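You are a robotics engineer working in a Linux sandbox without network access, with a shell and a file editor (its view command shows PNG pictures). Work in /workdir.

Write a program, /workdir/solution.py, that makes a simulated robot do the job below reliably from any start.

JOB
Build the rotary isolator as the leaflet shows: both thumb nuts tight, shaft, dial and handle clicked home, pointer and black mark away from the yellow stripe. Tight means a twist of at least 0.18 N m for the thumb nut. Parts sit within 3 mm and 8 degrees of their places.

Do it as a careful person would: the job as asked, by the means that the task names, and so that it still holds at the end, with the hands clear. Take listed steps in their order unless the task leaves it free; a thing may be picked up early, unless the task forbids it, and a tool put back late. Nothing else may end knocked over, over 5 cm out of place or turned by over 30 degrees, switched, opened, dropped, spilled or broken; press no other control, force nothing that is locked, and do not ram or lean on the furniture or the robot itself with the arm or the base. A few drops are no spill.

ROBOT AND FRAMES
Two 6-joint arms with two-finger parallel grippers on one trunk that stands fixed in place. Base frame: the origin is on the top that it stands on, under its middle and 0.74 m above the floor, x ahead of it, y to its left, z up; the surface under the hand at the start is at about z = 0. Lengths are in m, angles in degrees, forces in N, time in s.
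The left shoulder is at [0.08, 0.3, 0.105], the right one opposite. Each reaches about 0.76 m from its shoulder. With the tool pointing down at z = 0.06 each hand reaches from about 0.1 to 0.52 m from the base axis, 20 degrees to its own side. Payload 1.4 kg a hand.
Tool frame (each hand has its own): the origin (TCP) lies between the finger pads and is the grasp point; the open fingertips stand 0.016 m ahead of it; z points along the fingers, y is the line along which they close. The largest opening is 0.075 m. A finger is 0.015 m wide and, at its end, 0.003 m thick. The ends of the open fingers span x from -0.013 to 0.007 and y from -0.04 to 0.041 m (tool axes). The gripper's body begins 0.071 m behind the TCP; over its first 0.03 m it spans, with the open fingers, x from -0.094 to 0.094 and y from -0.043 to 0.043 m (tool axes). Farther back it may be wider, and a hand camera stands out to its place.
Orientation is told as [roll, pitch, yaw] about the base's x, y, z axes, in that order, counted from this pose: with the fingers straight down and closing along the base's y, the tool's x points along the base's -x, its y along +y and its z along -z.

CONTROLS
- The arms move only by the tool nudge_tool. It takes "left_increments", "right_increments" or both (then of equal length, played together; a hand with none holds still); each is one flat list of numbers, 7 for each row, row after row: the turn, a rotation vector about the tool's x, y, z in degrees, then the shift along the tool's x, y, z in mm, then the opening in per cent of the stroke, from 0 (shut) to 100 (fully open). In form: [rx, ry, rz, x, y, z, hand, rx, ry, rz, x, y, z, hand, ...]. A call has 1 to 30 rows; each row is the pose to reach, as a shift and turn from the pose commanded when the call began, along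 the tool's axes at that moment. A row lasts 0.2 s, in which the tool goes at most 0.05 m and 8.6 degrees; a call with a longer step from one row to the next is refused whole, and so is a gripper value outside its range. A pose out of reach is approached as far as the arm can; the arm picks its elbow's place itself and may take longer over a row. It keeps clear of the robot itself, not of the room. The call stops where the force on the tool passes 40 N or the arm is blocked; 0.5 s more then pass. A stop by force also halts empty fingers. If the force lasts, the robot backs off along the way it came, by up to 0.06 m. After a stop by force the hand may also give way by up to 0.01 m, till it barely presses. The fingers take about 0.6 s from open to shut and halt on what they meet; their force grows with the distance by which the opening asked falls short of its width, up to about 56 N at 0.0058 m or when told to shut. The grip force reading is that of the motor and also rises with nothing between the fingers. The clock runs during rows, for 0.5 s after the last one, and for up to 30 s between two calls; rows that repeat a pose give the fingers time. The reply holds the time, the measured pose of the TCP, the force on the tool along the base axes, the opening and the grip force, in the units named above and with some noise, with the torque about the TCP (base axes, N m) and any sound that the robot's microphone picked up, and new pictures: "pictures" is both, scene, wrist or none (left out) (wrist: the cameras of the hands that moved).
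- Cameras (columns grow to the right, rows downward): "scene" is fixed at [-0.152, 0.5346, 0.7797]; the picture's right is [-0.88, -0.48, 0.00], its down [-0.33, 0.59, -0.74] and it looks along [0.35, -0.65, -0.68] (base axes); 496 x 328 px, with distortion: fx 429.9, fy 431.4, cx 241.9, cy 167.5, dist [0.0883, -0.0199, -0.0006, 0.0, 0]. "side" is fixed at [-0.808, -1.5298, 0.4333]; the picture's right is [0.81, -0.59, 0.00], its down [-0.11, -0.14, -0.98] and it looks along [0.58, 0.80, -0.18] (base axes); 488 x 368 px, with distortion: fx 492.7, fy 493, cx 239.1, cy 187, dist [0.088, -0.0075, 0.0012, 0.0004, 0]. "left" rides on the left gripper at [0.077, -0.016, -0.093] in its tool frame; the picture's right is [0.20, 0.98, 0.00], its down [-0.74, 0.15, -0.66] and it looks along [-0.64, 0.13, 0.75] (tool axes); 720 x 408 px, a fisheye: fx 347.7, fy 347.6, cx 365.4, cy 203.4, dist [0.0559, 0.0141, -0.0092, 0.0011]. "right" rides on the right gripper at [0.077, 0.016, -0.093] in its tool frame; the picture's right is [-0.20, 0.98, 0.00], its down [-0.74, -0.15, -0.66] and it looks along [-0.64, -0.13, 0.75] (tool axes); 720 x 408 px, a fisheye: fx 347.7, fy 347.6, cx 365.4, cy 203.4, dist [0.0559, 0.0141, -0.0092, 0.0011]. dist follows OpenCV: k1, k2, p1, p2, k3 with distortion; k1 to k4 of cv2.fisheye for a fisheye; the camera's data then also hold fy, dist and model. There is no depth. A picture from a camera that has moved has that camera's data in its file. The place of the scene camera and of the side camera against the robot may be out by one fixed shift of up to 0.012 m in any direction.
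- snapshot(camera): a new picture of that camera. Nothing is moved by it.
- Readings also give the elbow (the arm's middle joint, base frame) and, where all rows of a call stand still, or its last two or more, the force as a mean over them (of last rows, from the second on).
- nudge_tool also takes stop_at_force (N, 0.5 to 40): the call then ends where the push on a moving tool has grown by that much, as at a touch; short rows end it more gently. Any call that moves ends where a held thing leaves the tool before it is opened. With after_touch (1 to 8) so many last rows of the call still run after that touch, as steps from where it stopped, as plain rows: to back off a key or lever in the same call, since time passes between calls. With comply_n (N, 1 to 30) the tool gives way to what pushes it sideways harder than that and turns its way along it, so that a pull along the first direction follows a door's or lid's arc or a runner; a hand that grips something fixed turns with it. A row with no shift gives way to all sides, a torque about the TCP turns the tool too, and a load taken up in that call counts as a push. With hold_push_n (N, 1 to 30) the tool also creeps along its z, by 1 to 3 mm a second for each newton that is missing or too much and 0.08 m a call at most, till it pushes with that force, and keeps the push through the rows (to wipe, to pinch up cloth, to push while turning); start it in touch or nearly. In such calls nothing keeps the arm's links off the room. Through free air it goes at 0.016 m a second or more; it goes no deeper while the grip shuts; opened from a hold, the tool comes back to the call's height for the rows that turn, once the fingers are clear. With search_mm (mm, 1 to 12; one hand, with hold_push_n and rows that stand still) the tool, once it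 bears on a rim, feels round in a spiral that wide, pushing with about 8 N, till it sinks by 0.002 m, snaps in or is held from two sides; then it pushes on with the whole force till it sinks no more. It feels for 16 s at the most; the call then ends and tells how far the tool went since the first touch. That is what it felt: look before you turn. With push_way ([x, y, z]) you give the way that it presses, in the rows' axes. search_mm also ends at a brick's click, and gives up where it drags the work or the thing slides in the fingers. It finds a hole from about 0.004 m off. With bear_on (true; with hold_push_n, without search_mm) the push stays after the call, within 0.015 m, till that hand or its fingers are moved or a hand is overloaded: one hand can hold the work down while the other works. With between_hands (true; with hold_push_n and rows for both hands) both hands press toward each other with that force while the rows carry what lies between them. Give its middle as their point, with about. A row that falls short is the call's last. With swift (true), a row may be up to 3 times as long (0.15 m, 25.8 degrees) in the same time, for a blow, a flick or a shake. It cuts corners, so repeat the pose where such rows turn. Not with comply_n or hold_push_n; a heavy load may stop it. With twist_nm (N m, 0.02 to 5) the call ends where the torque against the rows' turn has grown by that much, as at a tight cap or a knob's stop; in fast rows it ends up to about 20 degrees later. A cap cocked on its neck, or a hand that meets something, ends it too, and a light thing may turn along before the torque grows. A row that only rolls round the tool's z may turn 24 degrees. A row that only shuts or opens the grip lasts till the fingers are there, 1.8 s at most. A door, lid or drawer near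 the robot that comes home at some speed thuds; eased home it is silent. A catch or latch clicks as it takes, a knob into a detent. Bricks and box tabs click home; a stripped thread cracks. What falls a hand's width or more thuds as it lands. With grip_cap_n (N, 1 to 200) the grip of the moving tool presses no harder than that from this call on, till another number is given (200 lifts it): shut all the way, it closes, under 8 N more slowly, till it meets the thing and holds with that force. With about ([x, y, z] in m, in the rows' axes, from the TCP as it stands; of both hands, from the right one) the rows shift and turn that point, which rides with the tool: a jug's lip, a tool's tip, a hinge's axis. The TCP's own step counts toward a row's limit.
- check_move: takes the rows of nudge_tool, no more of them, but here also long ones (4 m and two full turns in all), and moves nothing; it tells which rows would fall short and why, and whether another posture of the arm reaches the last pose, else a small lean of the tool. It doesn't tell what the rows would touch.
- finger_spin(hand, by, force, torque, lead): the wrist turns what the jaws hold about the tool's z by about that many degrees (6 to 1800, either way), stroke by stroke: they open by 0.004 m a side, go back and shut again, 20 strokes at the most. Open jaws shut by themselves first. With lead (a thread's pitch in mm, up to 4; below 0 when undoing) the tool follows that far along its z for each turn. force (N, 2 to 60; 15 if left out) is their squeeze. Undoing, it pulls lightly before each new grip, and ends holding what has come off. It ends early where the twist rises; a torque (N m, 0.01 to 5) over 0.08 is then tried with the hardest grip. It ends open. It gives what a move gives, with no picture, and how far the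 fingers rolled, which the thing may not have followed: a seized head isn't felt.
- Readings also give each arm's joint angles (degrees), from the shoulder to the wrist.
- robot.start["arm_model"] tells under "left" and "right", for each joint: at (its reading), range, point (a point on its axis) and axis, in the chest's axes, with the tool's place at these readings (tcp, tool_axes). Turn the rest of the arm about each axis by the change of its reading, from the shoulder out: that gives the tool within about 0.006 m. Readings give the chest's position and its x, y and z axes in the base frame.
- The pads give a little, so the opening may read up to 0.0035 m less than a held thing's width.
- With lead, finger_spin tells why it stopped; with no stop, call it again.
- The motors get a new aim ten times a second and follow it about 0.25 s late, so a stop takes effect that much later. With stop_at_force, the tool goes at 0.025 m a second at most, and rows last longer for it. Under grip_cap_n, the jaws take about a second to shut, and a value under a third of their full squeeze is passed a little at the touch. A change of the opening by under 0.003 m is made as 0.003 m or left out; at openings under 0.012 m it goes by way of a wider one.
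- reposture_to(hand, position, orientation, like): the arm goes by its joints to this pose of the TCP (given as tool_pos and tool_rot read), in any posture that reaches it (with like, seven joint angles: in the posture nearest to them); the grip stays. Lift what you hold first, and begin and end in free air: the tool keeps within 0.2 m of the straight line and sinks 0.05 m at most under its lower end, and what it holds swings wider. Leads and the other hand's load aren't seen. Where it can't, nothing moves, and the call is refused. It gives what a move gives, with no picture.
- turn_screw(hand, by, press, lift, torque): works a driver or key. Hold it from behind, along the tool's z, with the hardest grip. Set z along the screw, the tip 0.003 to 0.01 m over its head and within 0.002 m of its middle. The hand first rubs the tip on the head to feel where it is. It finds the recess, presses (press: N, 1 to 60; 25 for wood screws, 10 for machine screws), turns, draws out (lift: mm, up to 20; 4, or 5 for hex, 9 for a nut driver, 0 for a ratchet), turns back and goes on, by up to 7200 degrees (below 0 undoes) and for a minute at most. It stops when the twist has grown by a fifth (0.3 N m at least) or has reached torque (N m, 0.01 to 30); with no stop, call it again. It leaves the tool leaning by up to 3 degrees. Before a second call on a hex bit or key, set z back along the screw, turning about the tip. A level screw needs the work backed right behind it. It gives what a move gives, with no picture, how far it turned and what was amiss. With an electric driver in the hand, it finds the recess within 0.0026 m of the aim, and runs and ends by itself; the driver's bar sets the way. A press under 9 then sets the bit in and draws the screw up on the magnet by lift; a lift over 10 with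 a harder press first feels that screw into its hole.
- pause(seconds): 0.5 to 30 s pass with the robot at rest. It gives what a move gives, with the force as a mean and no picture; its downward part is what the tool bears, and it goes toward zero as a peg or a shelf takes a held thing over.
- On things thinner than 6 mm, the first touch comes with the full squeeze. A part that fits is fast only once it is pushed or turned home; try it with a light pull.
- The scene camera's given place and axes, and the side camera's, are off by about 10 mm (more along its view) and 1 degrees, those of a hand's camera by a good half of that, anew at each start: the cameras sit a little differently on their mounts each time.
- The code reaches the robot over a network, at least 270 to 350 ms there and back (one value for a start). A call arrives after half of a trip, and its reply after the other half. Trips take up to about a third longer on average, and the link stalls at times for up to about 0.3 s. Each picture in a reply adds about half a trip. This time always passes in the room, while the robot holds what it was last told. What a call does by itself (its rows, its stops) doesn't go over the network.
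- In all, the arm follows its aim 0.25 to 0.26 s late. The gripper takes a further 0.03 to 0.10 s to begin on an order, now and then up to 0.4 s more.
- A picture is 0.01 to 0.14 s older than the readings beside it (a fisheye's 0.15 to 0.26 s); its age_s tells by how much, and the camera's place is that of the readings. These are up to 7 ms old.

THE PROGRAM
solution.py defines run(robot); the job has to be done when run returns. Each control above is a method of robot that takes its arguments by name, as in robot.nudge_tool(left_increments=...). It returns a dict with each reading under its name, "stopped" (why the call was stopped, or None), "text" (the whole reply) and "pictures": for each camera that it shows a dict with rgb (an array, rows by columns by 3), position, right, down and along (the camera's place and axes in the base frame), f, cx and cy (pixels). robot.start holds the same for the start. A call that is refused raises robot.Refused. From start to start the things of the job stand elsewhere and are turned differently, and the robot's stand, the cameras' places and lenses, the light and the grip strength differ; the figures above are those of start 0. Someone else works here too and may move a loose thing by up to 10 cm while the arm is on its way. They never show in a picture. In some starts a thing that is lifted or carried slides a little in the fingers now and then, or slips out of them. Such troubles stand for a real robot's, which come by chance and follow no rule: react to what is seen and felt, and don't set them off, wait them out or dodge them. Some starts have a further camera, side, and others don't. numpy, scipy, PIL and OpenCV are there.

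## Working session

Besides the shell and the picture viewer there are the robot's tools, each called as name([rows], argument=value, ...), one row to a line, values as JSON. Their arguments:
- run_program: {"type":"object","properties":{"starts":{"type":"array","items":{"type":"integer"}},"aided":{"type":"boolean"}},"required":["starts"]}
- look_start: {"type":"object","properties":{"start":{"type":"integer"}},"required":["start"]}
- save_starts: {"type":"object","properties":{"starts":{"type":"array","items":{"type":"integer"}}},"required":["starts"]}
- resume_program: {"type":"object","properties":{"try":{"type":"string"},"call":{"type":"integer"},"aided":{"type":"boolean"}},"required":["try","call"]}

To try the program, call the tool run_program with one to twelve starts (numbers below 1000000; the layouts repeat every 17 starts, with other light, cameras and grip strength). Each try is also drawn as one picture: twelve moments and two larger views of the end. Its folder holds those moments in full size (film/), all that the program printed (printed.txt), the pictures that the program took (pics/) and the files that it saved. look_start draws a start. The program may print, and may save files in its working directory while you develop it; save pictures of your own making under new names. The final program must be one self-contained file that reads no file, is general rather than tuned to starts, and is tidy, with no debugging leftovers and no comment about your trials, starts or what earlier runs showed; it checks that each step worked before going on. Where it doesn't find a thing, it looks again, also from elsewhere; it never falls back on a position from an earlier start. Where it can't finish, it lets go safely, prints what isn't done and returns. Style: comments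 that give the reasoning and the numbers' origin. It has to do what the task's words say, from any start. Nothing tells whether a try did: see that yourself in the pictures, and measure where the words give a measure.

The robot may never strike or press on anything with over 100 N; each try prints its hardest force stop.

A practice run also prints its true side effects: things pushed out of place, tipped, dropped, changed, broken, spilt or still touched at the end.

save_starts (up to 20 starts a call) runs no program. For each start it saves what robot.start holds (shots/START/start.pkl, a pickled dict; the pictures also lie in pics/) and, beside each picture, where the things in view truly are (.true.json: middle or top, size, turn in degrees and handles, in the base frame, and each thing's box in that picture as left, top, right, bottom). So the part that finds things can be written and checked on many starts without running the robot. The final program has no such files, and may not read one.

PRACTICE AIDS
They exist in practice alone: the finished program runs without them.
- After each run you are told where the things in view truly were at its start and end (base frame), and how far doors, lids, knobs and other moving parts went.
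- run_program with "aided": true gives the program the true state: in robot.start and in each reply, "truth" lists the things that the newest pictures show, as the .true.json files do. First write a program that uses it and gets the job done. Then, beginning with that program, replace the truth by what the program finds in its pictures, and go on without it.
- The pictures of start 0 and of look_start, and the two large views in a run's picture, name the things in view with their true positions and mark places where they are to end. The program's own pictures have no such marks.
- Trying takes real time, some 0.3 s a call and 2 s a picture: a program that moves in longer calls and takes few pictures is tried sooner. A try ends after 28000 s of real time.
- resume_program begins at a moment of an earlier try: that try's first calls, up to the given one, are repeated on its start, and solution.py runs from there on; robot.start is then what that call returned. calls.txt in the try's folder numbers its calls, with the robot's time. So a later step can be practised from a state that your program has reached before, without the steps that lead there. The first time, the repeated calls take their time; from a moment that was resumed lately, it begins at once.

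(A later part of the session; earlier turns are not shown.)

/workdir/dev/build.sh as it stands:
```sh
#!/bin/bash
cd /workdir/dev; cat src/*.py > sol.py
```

```bash
cd /workdir/dev; cat src/f_moves.py
```

```text
# --------------------------------------------------------------------------- moving about

FAR = 30.0                                      # gaps beyond this are not worked out
SPOTS = CHART[::12, ::12].reshape(-1, 3)
# The robot won't move nearer to itself than some balls and rods allow; these were fitted, within
# 4 mm, to what check_move passes.  A ball is x, y, z, radius; a finger's y counts from its pad.
LINK_RADIUS = 54.0
CAMERA_BALL = np.array([77.0, 16, -93, 22])
HAND_BALLS = np.array([[-11.0, 0, -80, 43], [-67, 0, -83, 44]])
FINGER_BALLS = np.array([[-5.0, -2, -3, 15], [-10, -4, -57, 32], [-75, 20, -62, 11]])
POLE_RODS = (((32, 0, 0), (-123, 0, 450), 22), ((6, 0, 0), (6, 0, 35), 49))


class Trouble(Exception):
    """A step did not work; the state of things has been noted, so it can be tried anew."""


class NoWay(Trouble):
    """No route was found; nothing has moved."""


class Mover(World):
    """Plans and makes moves that keep clear of everything known."""

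    def __init__(self, robot):
        super().__init__(robot)
        self.robot, self.random = robot, np.random.default_rng(0)
        # Postures with the hand up and its camera looking down, to choose views and detours from.
        low, high = np.array([[-125, -50, 40, -20, 30, -115], [125, 60, 150, 85, 150, 115]]) * DEG
        for arm in self.arms:
            q = self.random.uniform(low, high, (100000, 6))
            tool = in_lots(arm.tool_at, q, 5000)
            camera = tool @ arm.mount
            arm.park = arm.home
            arm.postures = q[(camera[:, 2, 2] < -0.72) & (camera[:, 2, 3] < 370) & (tool[:, 2, 3] > 110)]
        for arm in self.arms:
            self.glimpse(arm, self.take_in(arm, robot.start["pictures"][arm.side]))

    def other(self, arm):
        return self.arms[arm is self.arms[0]]

    @staticmethod
    def links(pivots):
        """Points along upper arm, forearm and wrist."""
        share = np.array([0.25, 0.5, 0.75, 1.0])[:, None]
        return np.concatenate([pivots[..., i, None, :] * (1 - share) + pivots[..., i + 1, None, :] * share
                               for i in range(1, 5)], -2)

    @staticmethod
    def hand_gap(in_hand, shape, opening):
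        """Gap between the gripper and a shape at each of these poses in the tool's frame."""
        gap = np.full(len(in_hand), FAR)
        near = hand_distance(place(in_hand, shape.middle[None])[:, 0], opening) < shape.radius + FAR
        if near.any():
            tips = hand_points(opening)
            tips = tips[tips[:, 2] > -12]
            gap[near] = np.minimum(hand_distance(place(in_hand[near], shape.hull_points), opening).min(1),
                                   shape.distance(place(invert(in_hand[near]), tips)).min(1))
        return np.minimum(gap, FAR)

    @staticmethod
    def part_gap(poses, shape, other):
        """Gap between a shape at each of these poses in another's frame, and that other."""
        gap = np.full(len(poses), FAR)
        near = other.distance(place(poses, shape.middle[None])[:, 0]) < shape.radius + FAR
        if near.any():
            gap[near] = np.minimum(other.distance(place(poses[near], shape.hull_points)).min(1),
                                   shape.distance(place(invert(poses[near]), other.hull_points)).min(1))
        return np.minimum(gap, FAR)

    def own_gap(self, arm, q, opening):
        """Gap of an arm to the pole, the arms' feet and its own shoulder and upper arm: as the
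        robot's own check sees it, which goes by the readings, and as it truly is."""
        tool, pivots, _ = arm.chain(q)
        finger = FINGER_BALLS + [0, opening / 2, 0, 0]
        balls = np.vstack([CAMERA_BALL * [1, -np.sign(arm.shoulder[1]), 1, 1], HAND_BALLS, finger, finger * [1, -1, 1, 1]])
        middles, ahead = place(tool, balls[:, :3]), (pivots[:, 1] - pivots[:, 0]) * [1, 1, 0]
        motor = arm.shoulder + 44 * ahead / norm(ahead)[:, None] + 97 * UP
        gaps = [norm(middles - motor[:, None]) - 25, rod_distance(middles, pivots[:, 1], pivots[:, 2]) - 42]
        gaps += [norm(np.maximum(np.abs(middles - a.shoulder) - [7, 72, 46], 0)) - 33 for a in self.arms]
        gaps = [gap - balls[:, 3] for gap in gaps]
        points = np.concatenate([middles, self.links(pivots)], 1)
        radii = np.r_[balls[:, 3], np.full(points.shape[1] - len(balls), LINK_RADIUS)]
        gaps += [rod_distance(points, np.array(a), np.array(b)) - radius - radii for a, b, radius in POLE_RODS]
        gripper, true = hand_points(opening), arm.tool_at(q)
        gaps += [FIXTURES.distance(place(true, gripper[gripper[:, 0] < 10][::3])) - 3,
                 FIXTURES.distance(place(true, arm.mount[None, :3, 3])) - 18]
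        return np.concatenate(gaps, 1).min(1)

    def room_gap(self, arm, q, opening, load=None, parked=False):
        """Gap of the arm to the robot, and to the leaflet and the fences less 10 mm for what the
        chart may be off.  The other arm counts as it stands, or as parked."""
        def links(arm, q):
            return self.links(place(arm.foot, arm.chain(arm.true_joints(q))[1]))

        tools, gaps = arm.tool_at(q), [self.own_gap(arm, q, opening)]
        hand, limbs = place(tools, hand_points(opening)[::3]), links(arm, q)
        if load is not None:
            part = place(tools @ load[1], load[0].hull_points[::6])
            gaps.append(FIXTURES.distance(part + 2 * UP).min(1))
            hand = np.concatenate([hand, part], 1)
        other = self.other(arm)
        stands = other.park if parked else other.q
        theirs = cKDTree(np.vstack([links(other, stands), place(other.tool_at(stands), hand_points(STROKE)[::3])]))
        gaps += [theirs.query(hand[:, ::4])[0].min(1) - LINK_RADIUS - 10, theirs.query(limbs)[0].min(1) - 2 * LINK_RADIUS - 10]
        for points, radius in ((hand, 10), (limbs, LINK_RADIUS + 10)):
            gaps.append(-(points[..., :2] @ self.fences[:, :2].T + self.fences[:, 2]).max((1, 2)) - radius)
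            if self.leaflet is not None:
                # An arm whose camera has not yet seen known things may be 30 mm off the chart.
                doubt = 30 / (1 + arm.sure_looks)
                gaps.append(LEAFLET.distance(place(invert(self.leaflet), points)).min(1) - radius - doubt)
        if not self.surveyed:
            # Until the table is known, stay over the height of any part and near the shoulder.
            gaps += [hand[..., 2].min(1) - 115, 370 - norm(hand[..., :2] - arm.shoulder[:2]).max(1)]
        return np.min(gaps, axis=0)

    def things_gap(self, tools, opening, ignore=(), load=None):
        """Gap of the gripper, and of its load (shape, pose in hand), to the things."""
        gap = np.full(len(tools), FAR)
        for thing in self.found():
            if thing not in ignore and not isinstance(thing.parent, Arm):
                at = thing.world
                gap = np.minimum(gap, self.hand_gap(invert(tools) @ at, thing.shape, opening))
                if load is not None:
                    gap = np.minimum(gap, self.part_gap(invert(at) @ tools @ load[1], load[0], thing.shape))
        return gap

    def gap(self, arm, q):
        """Gap of the arm as it is, with what it holds, to everything."""
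        if len(q) > LOT:
            return in_lots(lambda some: self.gap(arm, some), q)
        load = arm.held and (arm.held.shape, arm.held.pose)
        tools, lowest = arm.tool_at(q), hand_points(arm.opening)
        if load:
            lowest = np.vstack([lowest, place(load[1], load[0].corners)])
        return np.min([self.room_gap(arm, q, arm.opening, load), self.things_gap(tools, arm.opening, (), load),
                       place(tools, lowest)[..., 2].min(1)], axis=0)

    def route(self, arm, goal, margin=14.0, search=0):
        """Corners of a free way to a posture, or None.  It goes straight in the joints if it
        can, else back along the fingers, across and in, else round by some raised posture; at
        last it is sought at random, for `search` rounds."""
        start, known = arm.q, {}
        ends = np.array([start, goal])
        end_gaps, end_places = self.gap(arm, ends), arm.tool_at(ends)[:, :3, 3]

        def spare(q):
            # Near either end the way may be as narrow as it is there.
            away = norm(arm.tool_at(q)[:, None, :3, 3] - end_places)
            needed = end_gaps - 1.5 + 0.1 * np.maximum(away - 30, 0) + np.clip(-end_gaps, 0, 0.4 * away)
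            return self.gap(arm, q) - np.minimum(needed.min(1), margin)

        def free(a, b):
            key = a.tobytes() + b.tobytes()
            if key not in known:
                q = arm.between(a, b, pace=0.4)
                known[key] = all(spare(q[k::3]).min() >= 0 for k in range(min(3, len(q))))
            return known[key]

        def raised_by(q, height):
            goal = shift(z=max(height - 55, 0)) @ arm.tool_at(q) @ shift(z=-min(height, 55))
            return arm.solve(goal, q, turn_weight=20.0)[0] if height else q

        heights = (0, 25, 55, 90, 130)
        outs, ins = ([raised_by(q, h) for h in heights] for q in ends)
        pairs = sorted(itertools.product(range(len(heights)), repeat=2), key=sum)
        ways = [[outs[i], ins[j]] for i, j in pairs]
        detours = arm.postures[np.argsort(norm(arm.postures - start) + norm(arm.postures - goal))[:300]]
        detours = detours[self.gap(arm, detours) > margin][::3][:25]
        ways += [[outs[i], via, ins[j]] for i, j in ((1, 1), (3, 1), (1, 3), (3, 3), (0, 0)) for via in detours]
        refusals = 0
        for way in itertools.chain(ways, self.grown_ways(arm, ends, spare, free, search)):
            corners = [start] + way + [goal]
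            corners = [start] + [b for a, b in zip(corners, corners[1:]) if a is not b and norm(a - b) > 0]
            if refusals < 12 and all(free(a, b) for a, b in zip(corners, corners[1:])):
                if self.allowed(arm, corners):
                    return corners
                refusals += 1
        return None

    def grown_ways(self, arm, ends, spare, free, rounds):
        """Grow a tree of short free steps from each end; where they meet, cut the corners."""
        trees = [[ends[0]]], [[ends[1]]]
        for turn in range(rounds):
            tree, other = trees[turn % 2], trees[1 - turn % 2]
            aim = self.random.choice(arm.postures) if turn % 4 > 1 else other[-1][-1]
            branch = min(tree, key=lambda some: norm(some[-1] - aim))
            tips = np.clip(branch[-1] + self.random.normal(0, 5 * DEG, (40, 6)), arm.low, arm.high)
            room = spare(tips)
            tip = tips[np.argmax(np.where(room < 0, -99, np.minimum(room, 8) / 60 - norm(tips - aim)))]
            if free(branch[-1], tip):
                tree.append(branch + [tip])
                meets = min(other, key=lambda some: norm(some[-1] - tip))
                if free(tip, meets[-1]):
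                    way, i = (tree[-1] + meets[::-1])[::1 - 2 * (turn % 2)], 0
                    while i < len(way) - 2:
                        i += 1
                        del way[i:next((j for j in range(len(way) - 1, i, -1) if free(way[i - 1], way[j])), i)]
                    yield way[1:-1]

    def allowed(self, arm, corners):
        """Whether the robot's own check passes the way, with the fingers as they are."""
        q = np.vstack([arm.between(a, b) for a, b in zip(corners, corners[1:])] or corners)
        rows = arm.rows(arm.chain(q[::-(len(q) // 30 + 1)][::-1])[0])
        try:
            reply = self.robot.check_move(**{f"{arm.side}_increments": rows.round(3).ravel().tolist()})
        except self.robot.Refused:
            return False
        self.log("check", None, None, reply["text"][:200])
        return "every row is in reach" in reply["text"]

    def follow_route(self, arm, corners, look=False, **options):
        """Go along the corners, resting a row at each so that the lagging arm does not cut it.
        A part is carried at half the pace."""
        legs = [arm.between(a, b, 0.5 if arm.held else 1.0) for a, b in zip(corners, corners[1:])] or [corners[0][None]]
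        path = np.vstack([np.vstack([leg, leg[-1:]]) for leg in legs])
        return self.step(arm, path, look=look, **options)

    def step(self, arm, path, look=False, still=0, **options):
        """Run a path, with a picture at its end if asked; that has to wait for the arm to rest."""
        if not arm.play(path, max(still, 2 * look), look, **options):
            raise Trouble(f"the {arm.side} arm was stopped: {arm.reply['stopped']}")
        if "out of reach" in arm.reply["text"] and norm((arm.read - arm.chain(path[-1])[0])[:3, 3]) > 5:
            raise Trouble(f"the {arm.side} arm falls short of its aim")
        if look:
            return self.take_in(arm, arm.reply["pictures"][arm.side])

    def look(self, arm):
        return self.step(arm, arm.q[None], look=True)

    def rest(self, arm):
        """Park an arm out of the other's way."""
        if norm(arm.q - arm.park) > 3 * DEG:
            corners = self.route(arm, arm.park, search=100)
            if corners:
                self.follow_route(arm, corners)

    def choose_park(self, arm):
        """A raised posture on the arm's own side, well clear of everything."""
        choice = np.vstack([arm.home, arm.postures])
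        hand = place(arm.tool_at(choice), BODY_POINTS)
        aside = (hand[..., 1] * np.sign(arm.shoulder[1])).min(1) > 210
        choice = choice[aside & (norm(hand[..., :2] - arm.shoulder[:2]).min(1) > 130)]
        arm.park = choice[np.argmax(np.minimum(self.gap(arm, choice), 28) - norm(choice - arm.home))]

    def view(self, arm, spots, worth, farthest=460.0):
        """Take a picture from the posture that shows most of what the spots are worth.
        Returns it and which spots it shows."""
        mask = cv2.dilate(self.finger_mask(arm), np.ones((41, 41)))

        def sharpness(q):
            cameras = arm.tool_at(q) @ arm.mount
            points = place(invert(cameras), spots)
            pixels, reach = arm.lens.project(points), norm(points)
            shown = arm.lens.shows(pixels, 45) & (reach < farthest) & (cameras[:, 2:3, 3] > 0.62 * reach)
            return (shown & (sample(mask, pixels, cv2.INTER_NEAREST) == 0)) * (1.3 - 0.6 * reach / farthest)

        merit = in_lots(lambda q: sharpness(q) @ worth, arm.postures) * (1 - 0.05 * norm(arm.postures - arm.q))
        # New postures tell more about the arm's errors, and show what was hidden before.
        used = np.array([q for a, q, _ in self.glimpses if a is arm][-8:] + [arm.q])
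        merit *= 1 - 0.5 * np.exp(-(norm(arm.postures[:, None] - used).min(1) / 0.6) ** 2)
        order = np.argsort(-merit)
        for group in np.array_split(order, 10):
            group = group[(merit[group] > 0) & (self.gap(arm, arm.postures[group]) > 18)]
            for i in group[:3]:
                corners = self.route(arm, arm.postures[i])
                if corners:
                    return self.follow_route(arm, corners, look=True), sharpness(arm.postures[i:i + 1])[0] > 0
        return None, None

    def survey(self, wanted, worth, arms, pictures):
        """Look over the table until `wanted()` holds, each time at what is worth most of the
        SPOTS; their worth falls as they are seen."""
        nearer = np.argmin([norm(SPOTS - arm.shoulder) for arm in self.arms], axis=0)
        own = {arm: nearer == i for i, arm in enumerate(self.arms)}
        arm = arms[0]
        for _ in range(pictures):
            if wanted():
                break
            beyond = (SPOTS[:, :2] @ self.fences[:, :2].T + self.fences[:, 2]).max(1) > 100
            arm = max(arms, key=lambda a: (worth * ~beyond)[own[a]].sum() * (2 if a is arm else 1))
            self.rest(self.other(arm))
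            keep = worth > 0.01 * worth.max()
            picture, shown = self.view(arm, SPOTS[keep], (worth * np.where(beyond, 0.3, 1))[keep])
            if picture is None:
                worth[own[arm]] *= 0.3
                continue
            worth[np.flatnonzero(keep)[shown]] *= 0.12
            self.drop_doubtful()
            self.search(arm, picture)
            self.glimpse(arm, picture, anew=not self.surveyed)
        return wanted()

    def within_reach(self):
        """Worth of the SPOTS for a search of the whole table."""
        reach = np.min([norm(SPOTS - arm.shoulder) for arm in self.arms], axis=0)
        return np.clip((620 - reach) / 150, 0, 1) * np.clip((SPOTS[:, 0] + 80) / 160, 0, 1)

    def leave_leaflet(self, arm):
        """A hand may start under the leaflet's sloping board.  It then first draws out along the
        board without turning, as any other move could catch it.  It veers a little to the front,
        for a wall may stand behind."""
        if self.leaflet is None:
            return
        way = self.leaflet[:3, :3] @ [np.sign((invert(self.leaflet) @ arm.tool)[0, 3]), -0.3, 0]
        tools = pose(at=np.outer(np.arange(0, 150, 10), way)) @ arm.tool
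        gaps = LEAFLET.distance(place(invert(self.leaflet) @ tools, hand_points(arm.opening))).min(1)
        self.log("leave", None, None, gaps)
        for tool in tools[np.argmax(gaps >= min(70, gaps.max())):0:-1] if gaps[0] < 45 else []:
            path = arm.line(tool, 10.0)
            if path is not None and self.own_gap(arm, path, arm.opening).min() > 15:
                arm.play(path, still=1)
                break

    def tie_in(self, arm):
        """Have an arm look at what the other has found.  Until it has, the two may be 7 degrees
        at odds, and what it finds would be charted centimetres off."""
        self.rest(self.other(arm))
        for _ in range(8):
            known = self.found()
            if arm.sure_looks >= 4 or not known:
                return
            worth = np.array([t.shape.radius * min(t.seen, 2) for t in known])
            picture, _ = self.view(arm, np.array([t.middle for t in known]), worth)
            if picture is None:
                return
            self.glimpse(arm, picture)

    def explore(self):
        """Find the leaflet and the parts.  One arm goes first: the other stays where it is until
        the leaflet, which may stand right beside it, is on the chart."""
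        worth, self.arms[1].park = self.within_reach(), self.arms[1].q
        for pictures in (6, 2, 2):
            self.survey(lambda: False, worth, self.arms[:1], pictures)
            self.find_leaflet()
            if self.leaflet is not None:
                break
        self.leave_leaflet(self.arms[1])
        self.arms[1].park = self.arms[1].q
        self.tie_in(self.arms[1])
        self.survey(lambda: False, worth, self.arms[::-1], 3)
        self.survey(lambda: not self.missing() and all(t.seen > 1 for t in self.things if t.shape.radius > 40),
                    worth, self.arms[::-1], 10)
        self.find_leaflet()
        self.surveyed = True
        for arm in self.arms:
            self.choose_park(arm)

    def look_for(self, wanted, around):
        """Search round a place, then everywhere."""
        near = np.exp(-0.5 * (norm(SPOTS - around * [1, 1, 0]) / 80) ** 2)
        return self.survey(wanted, near, self.arms, 4) or self.survey(wanted, self.within_reach(), self.arms, 12)

    def drop_doubtful(self, misses=2):
        """A loose thing that pictures fail to show where it should be is missing again."""
        for thing in self.found():
            if thing.parent is None and thing.misses >= min(misses, thing.seen):
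                thing.last, thing.pose = thing.pose[:3, 3], None
```

```bash
cd /workdir/dev; cat src/h_job.py src/i_nuts.py
```

```text
# --------------------------------------------------------------------------- the job

# Heights on the base, as close pictures of the built-in parts give them.
SHAFT_FOOT, STACK_FOOT, PLATE_TOP, DIAL_FOOT, SHAFT_TOP = 9.5, 15.0, 69.0, 69.5, 104.0
SNAP_PARTS = ("shaft", "dial", "handle")
PITCH, THREAD_START = 1.0, 7.0                  # an M6 nut slides on till it is 7 mm over the plate


class Step:
    """One part to fit: its seat on the base, and the heights of its foot, falling, at which it
    meets something that it has to pass over or go into."""

    def __init__(self, kind, x, y, z, entries):
        self.kind, self.seat, self.entries = kind, shift(x, y, z), [e - z for e in entries]
        self.thing = None                       # the part, once it is built in
        self.failed = []                        # headings of the grips with which it did not go in


def leaflet_steps():
    steps = [Step("shaft", 0, 0, SHAFT_FOOT, [BLOCK_TOP])]
    for level, colour in enumerate(("brown", "black", "grey")):
        z = STACK_FOOT + level * DECK_HEIGHT
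        steps += [Step(f"{colour} deck", 0, 0, z, [SHAFT_TOP, STUD_TOP]),
                  Step("cam", 0, 0, z + DECK_FLOOR, [SHAFT_TOP]),
                  Step("bridge", 0, SLOT_Y - 0.5, z + DECK_FLOOR, [])]
    return steps + [Step("end plate", 0, 0, STACK_FOOT + 3 * DECK_HEIGHT, [SHAFT_TOP, STUD_TOP]),
                    *[Step("nut", x, 0, PLATE_TOP + THREAD_START, [STUD_TOP]) for x in (-STUD_X, STUD_X)],
                    Step("dial", 0, 0, DIAL_FOOT, [SHAFT_TOP]),
                    Step("handle", 0, 0, DIAL_FOOT + 24, [SHAFT_TOP])]


class Builder(Handler):
    """Fetches the parts and fits them onto the base."""

    def __init__(self, robot):
        super().__init__(robot)
        self.steps = leaflet_steps()

    def rise_over(self, step):
        """Height over its seat from which a part comes straight down."""
        top = STUD_TOP if step.kind in ("shaft", "bridge", "nut") else SHAFT_TOP
        return top + 12 - step.seat[2, 3]

    def fitting_costs(self, step, tools, widths, needed):
        """Cost of fitting the part with the tool at each of these poses in its frame, and the
        seat for each: the cheapest of the turns at which the part is the same.  A part that snaps
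        needs room to be pressed; a bridge drops the last bit if the fingers stand on its rim."""
        above = 1.5 if step.kind == "bridge" else -2.0 * (step.kind in SNAP_PARTS)
        period = PERIOD.get(step.kind, 2 * np.pi)
        seats = step.seat @ pose(np.outer(np.arange(0, 2 * np.pi - 0.01, period), UP))
        goals = (self.base.world @ shift(z=above) @ seats[:, None] @ tools).reshape(-1, 4, 4)
        openings = np.tile(np.asarray(widths) + LET_GO, len(seats))
        costs = self.descents(self.fitter, goals, self.rise_over(step), openings, needed, self.unbuilt(step.kind), upright=True)
        costs = costs.reshape(len(seats), -1)
        return costs.min(0), seats[costs.argmin(0)]

    @property
    def fitter(self):
        return min(self.arms, key=lambda arm: norm(arm.shoulder - self.base.middle))

    def wanted_grips(self, step):
        """The grips with which the part can be fitted, with their costs."""
        choice = [g for g in GRIPS[step.kind] if g.key[2] < 45]         # a steeper hand skids under load
        for needed in (0.8, -0.7):
            costs = self.fitting_costs(step, np.array([g.tool for g in choice]), [g.width for g in choice], needed)[0]
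            if np.isfinite(costs).any():
                return {g: c + 2 * step.failed.count(g.key[1]) for g, c in zip(choice, costs) if c < np.inf}
        raise Trouble(f"the hand can't bring the {step.kind} to its place")

    def unbuilt(self, kind):
        return [t for t in self.found() if t.kind == kind and all(t is not step.thing for step in self.steps)]

    def loose_part(self, kind):
        """A part of this kind that is not built in yet; it is searched for if need be.  One in a
        hand or lying wrongly on the base comes first."""
        if not self.unbuilt(kind):
            self.look_for(lambda: self.unbuilt(kind), next(t.last for t in self.missing() if t.kind == kind))
        if not self.unbuilt(kind):
            raise Trouble(f"the {kind} is nowhere to be seen")
        return min(self.unbuilt(kind), key=lambda t: (t.parent is None, norm(t.middle - self.base.middle)))

    def take_stock(self):
        """Look for loose things that are no longer where they were: they may now be in the way."""
        self.drop_doubtful()
        for thing in self.missing():
            if thing.pose is None and not thing.sought:
                thing.sought = True
                self.look_for(lambda: thing.pose is not None, thing.last)
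        if self.base.pose is None:
            raise Trouble("the base is nowhere to be seen")

    def fetch(self, step):
        """Get the part into the fitting hand in such a way that it can be fitted; returns the seat.
        After three tries with one hold, the part is set down and taken anew."""
        arm = self.fitter
        for _ in range(6):
            thing, wanted = self.loose_part(step.kind), self.wanted_grips(step)
            if thing.parent is arm:
                cost, seat = self.fitting_costs(step, invert(thing.pose)[None], [arm.width + 1.5], -0.7)
                arm.tries += 1
                if cost[0] < np.inf and thing.misses < 3 and arm.tries <= 3:
                    return seat[0]
                step.failed += [arm.grip.key[1]] * (arm.tries > 1)
            elif thing.parent is None and not thing.toppled and len(thing.tried) < 3:
                best = self.best_grips(arm, thing, list(wanted), list(wanted.values()))
                self.log("fetch", None, None, step.kind, *[(g.key, round(c, 1)) for c, g in best])
                if best:
                    self.pick(arm, thing, best[0][1])
                    continue
            self.move_over(thing, arm, wanted)
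        raise Trouble(f"no fit grip on the {step.kind} was got")

    def over(self, arm, seat, height):
        """Pose of the tool with its part this high over the seat."""
        return self.base.world @ shift(z=height) @ seat @ invert(arm.held.pose)

    def offset(self, thing, seat):
        """How far a part is from its seat, as a twist."""
        return untwist(invert(self.base.world @ seat) @ thing.world)

    def sees_base(self, arm, picture):
        return any(t.parent is self.base for t in self.fits) or self.refind(arm, picture, self.base, (4, 4, 0), (0, 0, 4))

    def find_base(self, arm, picture):
        if not self.sees_base(arm, picture):
            raise Trouble("the base can't be made out")

    def bring_over(self, arm, step, seat):
        """Carry the part over its seat, making sure of it and of the base.  A wide part hides
        the base, so that is first looked at from beside, best on the camera's side of the hand."""
        rise, side = self.rise_over(step), np.sign(arm.mount[1, 3])
        for aside in (-55, 80, -90) if "deck" in step.kind or step.kind == "end plate" else (0, -45, 45):
            goal = self.over(arm, seat, rise) @ shift(y=aside * side)
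            q, reached = arm.approach(goal)
            if reached and self.gap(arm, q[None])[0] > 3:
                picture = self.travel(arm, goal)
                self.check_load(arm)
                if self.sees_base(arm, picture):
                    return self.slide(arm, self.over(arm, seat, rise), step=15.0, still=1)
        raise Trouble("the base can't be made out")

    def close_in(self, arm, seat, height):
        """Come down to this height over the seat and look.  The last corrections are made on the
        way down, so that the joints that carry the descent keep to one side of their friction.
        A bridge has only 2.5 mm to pass the cam, so it comes down farther out."""
        thing = arm.held
        foot = place(thing.pose, thing.shape.corners[thing.shape.corners[:, 2] == 0])
        wide = shift(y=-2.5 * (thing.kind == "bridge")) @ seat
        self.slide(arm, self.over(arm, wide, height + 7), step=8.0, still=1)
        self.settle(arm, self.over(arm, wide, height + 5), foot, 1.0, tries=1)
        self.look(arm)
        self.check_load(arm)
        for above in (3.5, 2, 1, 0.3, 0):
            off = self.settle(arm, self.over(arm, wide if above > 3 else seat, height + above), foot, 0.5, tries=1)
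            if off < 0.6 and above < 3 or arm.bears:
                break

    def feel_in(self, arm, force=4.0, reach=3.0):
        """Let the robot feel round for the way in; it then pushes on as far as the part goes."""
        lower = arm.chain(arm.solve(shift(z=-10) @ arm.tool, arm.q)[0])[0]
        way = (invert(arm.read) @ lower)[:3, 3]
        arm.play(arm.q[None], still=1, hold_push_n=force, search_mm=reach, push_way=(way / norm(way)).round(4).tolist())
        self.log("feel", None, None, arm.force, arm.reply["text"])

    def look_again(self, arm):
        """Measure where the part has got to; its push may have moved the loose base."""
        self.belief.loosen(self.base, "pose", np.diag(spreads((1, 1, 0), (0, 0, 1)) ** 2))
        self.look(arm)
        self.check_load(arm, seen=False)

    def lower(self, arm, step, seat):
        """Thread the part over or into what it meets, down to its seat."""
        def height():
            self.log("at", None, None, self.offset(arm.held, seat) * [1, 1, 1, 57.3, 57.3, 57.3])
            # What the links have given under a load since the last picture isn't in the readings.
            return self.offset(arm.held, seat)[2] + GIVE * max(arm.force[2] - arm.force_looked[2], 0)

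        for entry in step.entries:
            if height() > entry + 1:
                self.close_in(arm, seat, entry + 1.5)
                self.sink(arm, self.over(arm, seat, max(entry - 4.5, -0.5)), 1.3)
            if height() > entry - 2.2:
                self.feel_in(arm)
                self.look_again(arm)
            if height() > entry - 1.7:
                raise Trouble(f"the {step.kind} does not go on")
        if height() > 7:
            self.sink(arm, self.over(arm, seat, 4), 3.0)
        self.sink(arm, self.over(arm, seat, 0), 1.3)
        if height() > (4 if step.kind == "nut" else 9):
            raise Trouble(f"the {step.kind} sticks on its way down")

    def slot_in(self, arm, seat):
        """Put a bridge into its slot, whose 3 mm rim is too low for that search.  A picture tells
        whether it has passed the rim, on which the fingertips may then stand; if not, places
        round about are tried.  A leaning hand skids inward when it bears, so outer ones come first."""
        for x, y in ((0, -0.2), (0, -1.1), (0, 0.7), (0.8, -0.2), (-0.8, -0.2), (0, -2.0)):
            aim = shift(x, y) @ seat
            self.close_in(arm, aim, RIM + 1.5)
            self.sink(arm, self.over(arm, aim, -0.7), 1.3)
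            self.look_again(arm)
            off = self.offset(arm.held, seat)
            self.log("slot", None, None, off * [1, 1, 1, 57.3, 57.3, 57.3], arm.force)
            tips = off[2] + place(invert(arm.held.pose), PAD_POINTS)[:, 2].min()
            if off[2] < 1.3 or (off[2] < 2.1 or tips < RIM + 1.2) and norm(off[:2]) < 1:
                return
        raise Trouble("the bridge does not go into its slot")

    def press_home(self, arm):
        """Press harder and harder till the part snaps in; the arm gives about 1 mm for 3 N."""
        start = arm.tool
        for depth in (4, 7, 9, 11, 13, 15):
            ran = arm.play(arm.solve(shift(z=-depth) @ start, arm.q)[0][None], still=1, pressing=True)
            self.log("press", None, None, depth, arm.tool[:3, 3] - start[:3, 3], arm.force, arm.reply["text"])
            if "snap" in arm.heard or not ran or arm.force[2] > 32:
                break
        arm.play(arm.q[None], still=1)
        if "snap" not in arm.heard:
            raise Trouble(f"the {arm.held.kind} does not click home")

    def fit(self, arm, step, seat):
        thing = arm.held
        self.bring_over(arm, step, seat)
        arm.heard = ""
        if step.kind == "bridge":
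            self.slot_in(arm, seat)
        else:
            self.lower(arm, step, seat)
        if step.kind in SNAP_PARTS:
            self.press_home(arm)
        clear = self.over(arm, seat, self.rise_over(step))
        step.thing = thing
        self.let_go(arm, 22 * UP, self.base, seat, (0.6, 0.6, 1.0), (1, 1, 2))
        self.slide(arm, clear, step=12.0)

    def inspect(self, arm, step):
        """See that a part has stayed in its seat.  One that has not counts as loose again."""
        thing, picture, traces = step.thing, self.look(arm), []
        for _ in range(3):
            if picture is None or self.refind(arm, picture, thing, 3, 8):
                break
            fit, telling = self.measure(arm, picture, thing)
            traces += [fit.grade] * telling if fit else []
            picture, _ = self.view(arm, thing.middle[None], np.ones(1), farthest=300)
        if thing.kind == "bridge" and picture is not None:
            self.allow_for_roll(arm, picture, thing)
        off = self.offset(thing, thing.left_at)
        self.log("fitted", None, None, thing in self.fits, off * [1, 1, 1, 57.3, 57.3, 57.3], traces)
        if thing.kind == "nut":                 # it may have turned and gone on down
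            off[2:] = max(off[2], 0), 0, 0, 0
        if thing not in self.fits and traces and max(traces) < 0.36:
            self.lose(thing)
        elif not thing.roll and (thing not in self.fits or norm(off[:3]) < 2.8 and norm(off[3:]) < 7 * DEG):
            return
        step.thing = None
        raise Trouble(f"the {thing.kind} is not in its seat")


# --------------------------------------------------------------------------- thumb nuts

SPIN_GRIP = Grip(0, 0, 0, 25.2, 7, 13, 0)
SPIN_OPENING = 38.0
# The twist rises by about 0.01 N m a degree once a nut is down.  0.18 is asked for, and the
# fingers slip at about 0.43, so the last twist aims between the two.
SNUG_NM, TIGHT_NM = 0.14, 0.27


class Tightener(Builder):
    """Runs the thumb nuts down.  The robot's own finger_spin goes by the readings, and as the
    last joint's axis lies 43 mm beside the fingers, these then truly stray by some 4 mm in a
    quarter turn.  So the strokes are made here, with the arm's errors taken out."""

    base_stood = None

    def spin_poses(self, nut, yaws, lower=0.0):
        yaws = np.atleast_1d(yaws)
        at = pose(np.outer(yaws, UP), nut.pose[:3, 3] - np.outer(lower + 0 * yaws, UP))
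        return self.base.world @ at @ SPIN_GRIP.held

    def free_stroke(self, arm, nut):
        """First and last turn of a clockwise stroke in which the fingers' wedges pass the shaft,
        even with the nut right down.  In more than 115 degrees the hand strays so far from the
        stud that it drags the loose base along."""
        yaws = -np.arange(0, 720, 5) * DEG
        tools = self.spin_poses(nut, yaws, nut.pose[2, 3] - PLATE_TOP)
        free = np.isfinite(self.descents(arm, tools, THREAD_START + 5, SPIN_OPENING, 1.2, [nut], upright=True))
        free[1:] &= norm(np.diff(arm.solve(tools)[0], axis=0)) < 20 * DEG
        runs = [list(run) for ok, run in itertools.groupby(range(len(yaws)), free.__getitem__) if ok]
        run = max(runs, key=len, default=[])
        if len(run) < 10:
            raise Trouble("the hand has no room to turn the nut")
        spare = max(len(run) - 23, 2) // 2
        return yaws[run[spare]], yaws[run[-1 - spare]]

    def turned_since(self, arm, yaw):
        """How far the hand has turned clockwise from this turn; a stroke is under 270 degrees."""
        now = yaw_of(invert(self.base.world) @ arm.tool @ invert(SPIN_GRIP.held))
        return wrap(yaw - now - np.pi * 0.75) + np.pi * 0.75

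    def come_round(self, arm, nut, yaw):
        """Bring the open fingers down round the nut, correcting just before their tips pass its top."""
        tips = np.array([[0, s * SPIN_OPENING / 2, TIP_Z] for s in (1, -1)])
        self.find_base(arm, self.travel(arm, self.spin_poses(nut, yaw, -30)[0], opening=SPIN_OPENING))
        self.slide(arm, self.spin_poses(nut, yaw, -13)[0], still=1)
        self.settle(arm, self.spin_poses(nut, yaw, -11)[0], tips, 1.2, tries=2)
        self.slide(arm, self.spin_poses(nut, yaw)[0], step=3.0, still=1, stop_at_force=14)

    def pull(self, nut):
        """Friction in the thread drags the loose base round.  This is the shift of the nut, up to
        3 mm a stroke, that swings the base back to how it stood and draws it some way home."""
        now, home = self.base.world, self.base_stood
        pull = ((home - now)[:3, :3] @ nut.pose[:3, 3] + 0.3 * (home - now)[:3, 3]) * [1, 1, 0]
        return pull * min(1, 3 / (norm(pull) + 1e-9))

    def stroke(self, arm, nut, first, last, step, press, twist_nm):
        """Grip the nut and turn it, bearing down by `press` millimetres (3 N each) so that the
        thread takes and the loose base keeps still.  Returns whether the twist was reached."""
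        start = self.spin_poses(nut, first)[0]
        off = norm((start - arm.tool)[:3, 3])
        if off > 12 or off > 4 and self.settle(arm, start, np.zeros((1, 3)), 2.5, tries=2) > 3.5:
            raise Trouble("the fingers are not round the nut")
        self.step(arm, arm.between(arm.q, arm.solve(start, arm.q)[0]), still=1, pressing=True, opening=0.0)
        if abs(arm.opening - SPIN_GRIP.width + 0.7) > 2.6:
            raise Trouble("the fingers did not close on the nut")
        yaws = np.linspace(first, last, int((first - last) / step) + 2)[1:]
        tools = self.spin_poses(nut, yaws, press + (first - yaws) * PITCH / (2 * np.pi))
        path = arm.solve(pose(at=np.outer((first - yaws) / (first - last), self.pull(nut))) @ tools)[0]
        ran = arm.play(path, still=1, pressing=True, swift=True, twist_nm=twist_nm)
        turned = self.turned_since(arm, first)
        self.log("stroke", None, None, turned / DEG, step / DEG, arm.opening, arm.force, np.array(arm.reply[arm.side + "_moment"]), str(arm.reply["stopped"])[28:50])
        height = max(nut.pose[2, 3] - turned * PITCH / (2 * np.pi), PLATE_TOP)
        self.put(nut, self.base, shift(*nut.pose[:2, 3], height, yaw_of(nut.pose) - turned), (0.1, 0.1, 0.4), (0.3, 0.3, 8))
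        if not ran and "torque" not in arm.reply["stopped"]:
            raise Trouble(f"the {arm.side} arm was stopped: {arm.reply['stopped']}")
        return not ran

    def swing_back(self, arm, nut, first):
        """Open, go back to a stroke's first turn, and see where the base has been pushed to."""
        turned = self.turned_since(arm, first)
        yaws = np.linspace(first - turned, first, int(abs(turned) / (19 * DEG)) + 2)[1:]
        self.belief.loosen(self.base, "pose", np.diag(spreads((1.5, 1.5, 0), (0, 0, 1.5)) ** 2))
        path = np.vstack([arm.q, arm.q, arm.solve(self.spin_poses(nut, yaws))[0]])
        self.find_base(arm, self.step(arm, path, look=True, opening=SPIN_OPENING, at_row=1, swift=True))
        self.log("back", None, None, nut in self.fits, nut.pose[:3, 3], untwist(invert(self.spin_poses(nut, first)[0]) @ arm.tool)[:3],
                 self.base.pose[:2, 3], yaw_of(self.base.pose) / DEG)

    def tighten(self, arm, nut):
        """Run a nut down, swiftly but for its last turn, and then twist it tight slowly."""
        first, last = self.free_stroke(arm, nut)
        self.log("free", None, None, first / DEG, (first - last) / DEG)
        self.come_round(arm, nut, first)
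        self.base_stood = self.base.world if self.base_stood is None else self.base_stood
        snug = False
        for _ in range(int(1.5 * THREAD_START / PITCH * 2 * np.pi / (first - last)) + 3):
            near = nut.pose[2, 3] < PLATE_TOP + 1.2 * PITCH
            if not snug:
                snug = self.stroke(arm, nut, first, last, (10 if near else 21) * DEG, 3, SNUG_NM)
            elif self.stroke(arm, nut, first, max(last, first - 60 * DEG), 2.5 * DEG, 5, TIGHT_NM):
                break
            else:
                snug = False
            self.swing_back(arm, nut, first)
        else:
            raise Trouble("the nut does not get tight")
        self.step(arm, arm.q[None], still=2, opening=SPIN_OPENING)
        self.belief.loosen(nut, "pose", np.diag(spreads((0, 0, 1), 0) ** 2))
        self.slide(arm, shift(z=30) @ arm.tool, look=True)
        self.log("tight", None, None, nut in self.fits, nut.pose[:3, 3])
        if nut.pose[2, 3] > PLATE_TOP + 2.5:
            raise Trouble("the nut is tight before it is down")
        self.put(nut, self.base, shift(*nut.pose[:2, 3], PLATE_TOP, yaw_of(nut.pose)), 0.2, (0.3, 0.3, 5))
```

```bash
cd /workdir/dev; cat drive.py rec.py; tail -60 exps.py; cat fk.sh
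```

```text
"""development driver: optional resume from a checkpoint, optional last step"""
import json, traceback, resource, time, rec
from sol import *
def run(robot):
    cfg = json.load(open('/workdir/dev/cfg.json')); R = rec.Rec(robot); rec.record_snaps(); t0 = time.time()
    job = None
    if cfg.get('raw'):
        import raw; return getattr(raw, cfg['raw'])(robot)
    try:
        if cfg.get('many'):
            import pickle
            here = np.r_[robot.start['left_tool_pos'], robot.start['right_tool_pos']] * 1000
            def far(c):
                j = pickle.load(open('/workdir/runs/' + c['ck'], 'rb'))[1]
                return norm(np.r_[j.arms[1].read[:3, 3], j.arms[0].read[:3, 3]] - here)
            cfg = min(cfg['many'], key=far); print(cfg)
        if cfg.get('ck'):
            job = rec.restore(R, '/workdir/runs/' + cfg['ck']); job.__class__ = Job
            for new, old in zip(leaflet_steps(), job.steps): old.__dict__.update({k: v for k, v in new.__dict__.items() if k != 'thing'})
            for t in job.things: t.shape = SHAPES[t.kind]
            job.done -= cfg.get('redo', 0)
        else:
            job = Job(R); job.persist('survey', job.explore); job.done = 0; rec.checkpoint(job, 'e')
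            if job.missing() or job.leaflet is None: print('missing', [t.kind for t in job.missing()], job.leaflet is None)
        if cfg.get('exp'):
            import exps; getattr(exps, cfg['exp'])(job, R)
        else:
            for step in job.steps[job.done:cfg.get('until', 99)]:
                job.persist(step.kind, lambda: job.carry_out(step)); job.done += 1; rec.checkpoint(job, f'{job.done}')
    except Trouble as e: print('STOP', e)
    except Exception: print(traceback.format_exc()[-700:])
    try:
        if job and not cfg.get('exp'): job.wind_up()
    except Exception: print(traceback.format_exc()[-700:])
    R.save(); print('done', getattr(job, 'done', None), 'cpu', round(time.process_time()), 'wall', round(time.time() - t0), 'MB', resource.getrusage(0).ru_maxrss >> 10)
import cv2, pickle, time, numpy as np, sol
class Rec:
    """records every call"""
    def __init__(s, r): s.r = r; s.start = r.start; s.Refused = r.Refused; s.base_calls = 0; s.log = [('start', {}, r.start)]
    def __getattr__(s, n):
        def f(**kw):
            t = time.time(); o = getattr(s.r, n)(**kw); s.log.append((n, kw, {**o, 'pictures': None, 'wall': (t, time.time())}))
            h = [l for l in o['text'].split('\n') if l.startswith(('heard', 'stopped'))]
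            if h: say('CALL', s.base_calls + len(s.log) - 1, o.get('clock'), ' | '.join(h)[:140])
            return o
        return f
    def save(s): pickle.dump(s.log, open('log.pkl', 'wb'))
OUT = [None]
def say(*a):
    if OUT[0] is None: OUT[0] = open('dev.txt', 'w')
    print(*a, file=OUT[0], flush=True)
def brief(t): return ' | '.join(l for l in t.split('\n') if not l.startswith(('left_', 'right_', 'chest', 'clock', 'right joints', 'left joints')))
def log(self, what, side, fit, *a, **k):
    f = lambda v: brief(v) if isinstance(v, str) else np.round(v, 2) if not isinstance(v, (bool, tuple, type(None))) else v
    if fit is None: say(what, side or '', *[f(v) for v in a]); return
    say(f'  {what:14s} {side[0]} m={fit.merit:.2f} e={fit.edge_merit:.2f} b={fit.body_merit:.2f} k={fit.mark_merit:.2f}',
        (f'n={len(fit.sight.edges)} r={np.linalg.norm(fit.view[:3,3]):.0f}' if fit.merit else ''), *[f(v) for v in a], *[f(v) for v in k.values()])
sol.World.log = log
import os, sys, traceback
np.set_printoptions(linewidth=200, suppress=True, precision=2)
def checkpoint(job, name):
    R = job.robot; job.robot = None
    for a in job.arms: a.robot = None
    fits, job.fits, job.fits_before = job.fits, {}, {}
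    n = getattr(R, 'base_calls', 0) + len(R.log) - 1
    g, job.glimpses = job.glimpses, []; pickle.dump((n, job), open(f'ck_{name}.pkl', 'wb')); job.glimpses = g; say('CHECKPOINT', name, n)
    job.robot, job.fits = R, fits
    for a in job.arms: a.robot = R
def restore(R, path):
    n, job = pickle.load(open(path, 'rb')); job.robot = R
    if R is not None: R.base_calls = n
    for t in job.things: t.__dict__.setdefault('tried', []); t.__dict__.setdefault('sought', False); t.__dict__.setdefault('grade', 1.0); t.__dict__.setdefault('taken_from', t.pose)
    for t in job.things: t.__dict__.setdefault('left_at', next((st.rests for st in getattr(job, 'steps', []) if st.thing is t), None))
    for a in job.arms: a.robot = R; a.heard = ''; a.__dict__.setdefault('sure_looks', 8); a.__dict__.setdefault('force_looked', a.force); a.__dict__.setdefault('tries', 0); a.__dict__.setdefault('grip', None)
    job.__dict__.setdefault('fits_before', {}); return job
# ---- state snapshots at each picture
SNAPS = []
ARM_KEYS = 'q errors rest mount opening width q_looked finger_fits'.split()
def state(job):
    ref = lambda p: None if p is None else ('arm', job.arms.index(p)) if p in job.arms else ('thing', job.things.index(p))
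    return dict(things=[(t.pose, ref(t.parent), t.seen, t.misses) for t in job.things], cov=job.belief.covariance.astype(np.float64), leaflet=job.leaflet,
                arms=[({k: getattr(a, k) for k in ARM_KEYS}, ref(a.held)) for a in job.arms])
def set_state(job, s):
    deref = lambda r: None if r is None else (job.arms if r[0] == 'arm' else job.things)[r[1]]
    for t, (p, r, seen, misses) in zip(job.things, s['things']): t.pose, t.parent, t.seen, t.misses, t.shape = p, deref(r), seen, misses, sol.SHAPES[t.kind]
    for a, (d, h) in zip(job.arms, s['arms']): a.__dict__.update(d); a.held = deref(h)
    job.belief.covariance, job.leaflet = s['cov'].copy(), s['leaflet']
def record_snaps():
    take_in = sol.World.take_in
    def f(self, arm, data):
        before = state(self); say(f'PIC {len(SNAPS)} call {self.robot.base_calls + len(self.robot.log) - 1}'); out = take_in(self, arm, data)
        d = dict(data); d['rgb'] = cv2.imencode('.png', data['rgb'])[1]
        with open('snaps.pkl', 'ab') as f: pickle.dump((self.arms.index(arm), d, before, state(self)), f)
        SNAPS.append(0); return out
    sol.World.take_in = f
            mid = first - 50 * DEG
            job.step(arm, arm.solve(job.spin_poses(nut, np.linspace(first, mid, 9)))[0], look=True)
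            arm.play(arm.q[None], still=2, opening=0.0)
            for a in list(range(0, -41, -8)) + list(range(-36, 41, 4)):
                path = arm.solve(job.spin_poses(nut, np.array([mid - a * DEG]), 5))[0]
                arm.play(path, still=2, pressing=True, picture=True)
                rec.say('tight', a, round((mid - first + turned()) / DEG, 1), arm.opening, arm.force, mom(arm), brief(arm.reply), short(arm.reply))
                if 'crack' in arm.reply['text']: break
            arm.play(arm.q[None], still=2, opening=SPIN_OPENING)
        else:
            r = R.finger_spin(hand='right', by=30, lead=1.0, torque=0.25); arm.note(r); arm.command = arm.opening / 0.75
            rec.say('spin', r['clock'], arm.opening, brief(r)); job.look(arm); rec.say('truth', short(arm.reply))
        job.slide(arm, shift(z=40) @ arm.tool, look=True)
        job.done += 1; rec.checkpoint(job, f'{job.done}')
    for step in job.steps[13:]:
        seat = job.fetch(step); job.fit(job.fitter, step, seat); job.done += 1; rec.checkpoint(job, f'{job.done}')

def rub(job, R):
    step, arm = job.steps[job.done], job.fitter
    seat = job.fetch(step); job.bring_over(arm, step, seat); thing = arm.held
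    S = [1, 1, 1, 57.3, 57.3, 57.3]
    for x, y in ((0, 0), (0, -2), (1.5, 0), (-1.5, 1.2), (1.5, -2), (0, -3), (0, 2)):
        b = shift(x, y) @ seat
        job.close_in(arm, b, 4.5); job.sink(arm, job.over(arm, b, -0.5), 1.3)
        a = job.offset(thing, seat) * S; f = arm.force; p = job.base.world
        job.rub_in(arm, b)
        job.belief.loosen(job.base, "pose", np.diag(spreads((1, 1, 0), (0, 0, 1)) ** 2)); job.look(arm)
        print((x, y), 'sunk', a[:3].round(1), 'fz', f[2], 'rubbed', (job.offset(thing, seat) * S).round(1), 'fz', arm.force[2], 'base', (untwist(invert(p) @ job.base.world) * S)[[0, 1, 5]].round(1), thing in job.fits)
        job.slide(arm, job.over(arm, seat, 14), step=4.0, still=1)
    job.lower(arm, step, seat); job.let_go(arm, 22 * UP, job.base, seat, (0.6, 0.6, 1.0), (1, 1, 2))
def probes(job, R):
    step = job.steps[job.done]; arm = job.fitter
    try: job.inspect(arm, step)
    except Trouble: pass
    seat = job.fetch(step); job.bring_over(arm, step, seat)
    def truth():
        out = []
        for t in arm.reply.get('truth') or []:
            if t['name'] == 'contact bridge' and t['centre'][2] > 0.05 or t['name'] == 'contact deck' and t['centre'][2] > 0.05:
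                out.append((t['name'][8:], t['centre'], t['foot_top_z'], t['tilt']))
        return out
    rec.say('T held', untwist(arm.held.pose)[:3])
    for y in (-4.5, -3, -1.5, 0, 1, 2, 3, -4.5, 2):
        aim = shift(y=y) @ seat
        job.close_in(arm, aim, 4.5)
        job.sink(arm, job.over(arm, aim, -4), 1.3)
        a = (arm.read[2, 3], arm.force[2])
        job.look_again(arm)
        rec.say('T', y, np.array(a), np.array([arm.read[2, 3], arm.force[2]]), untwist(invert(job.base.world) @ arm.held.world)[:3], truth())
        job.look_again(arm)
        rec.say('T   again', np.array([arm.read[2, 3], arm.force[2]]), untwist(invert(job.base.world) @ arm.held.world)[:3], truth())
def dropped(job, R):
    """from the call at which the shaft fell"""
    import snap
    rec.set_state(job, snap.snaps('043_start86')[28][3])
    for a in job.arms: a.note(R.start)
    job.fitter.command, job.fitter.width = 0, 7.0
    for step in job.steps[:2]:
        job.persist(step.kind, lambda: job.carry_out(step)); job.done += 1
    job.wind_up()
#!/bin/bash
cd /workdir/dev; bash build.sh; export OMP_NUM_THREADS=1 OPENBLAS_NUM_THREADS=1
for r in ${@:-028_start30 028_start31 028_start32 028_start33 028_start34 028_start35 028_start36 027_start20 028_start38 028_start39 028_start40 028_start46 027_start24 027_start25 027_start26 027_start27 027_start28}; do echo $r/ck_e.pkl; done | timeout 570 xargs -P2 -n1 python fake.py 2>&1 | grep -vE '^    |^Traceback' | sed -E 's/(brown|black|grey |bridg|end p|handl|shaft|cam|nut|dial)://g; s#/ck_e.pkl##' | cut -c1-200 | uniq | head -40
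```

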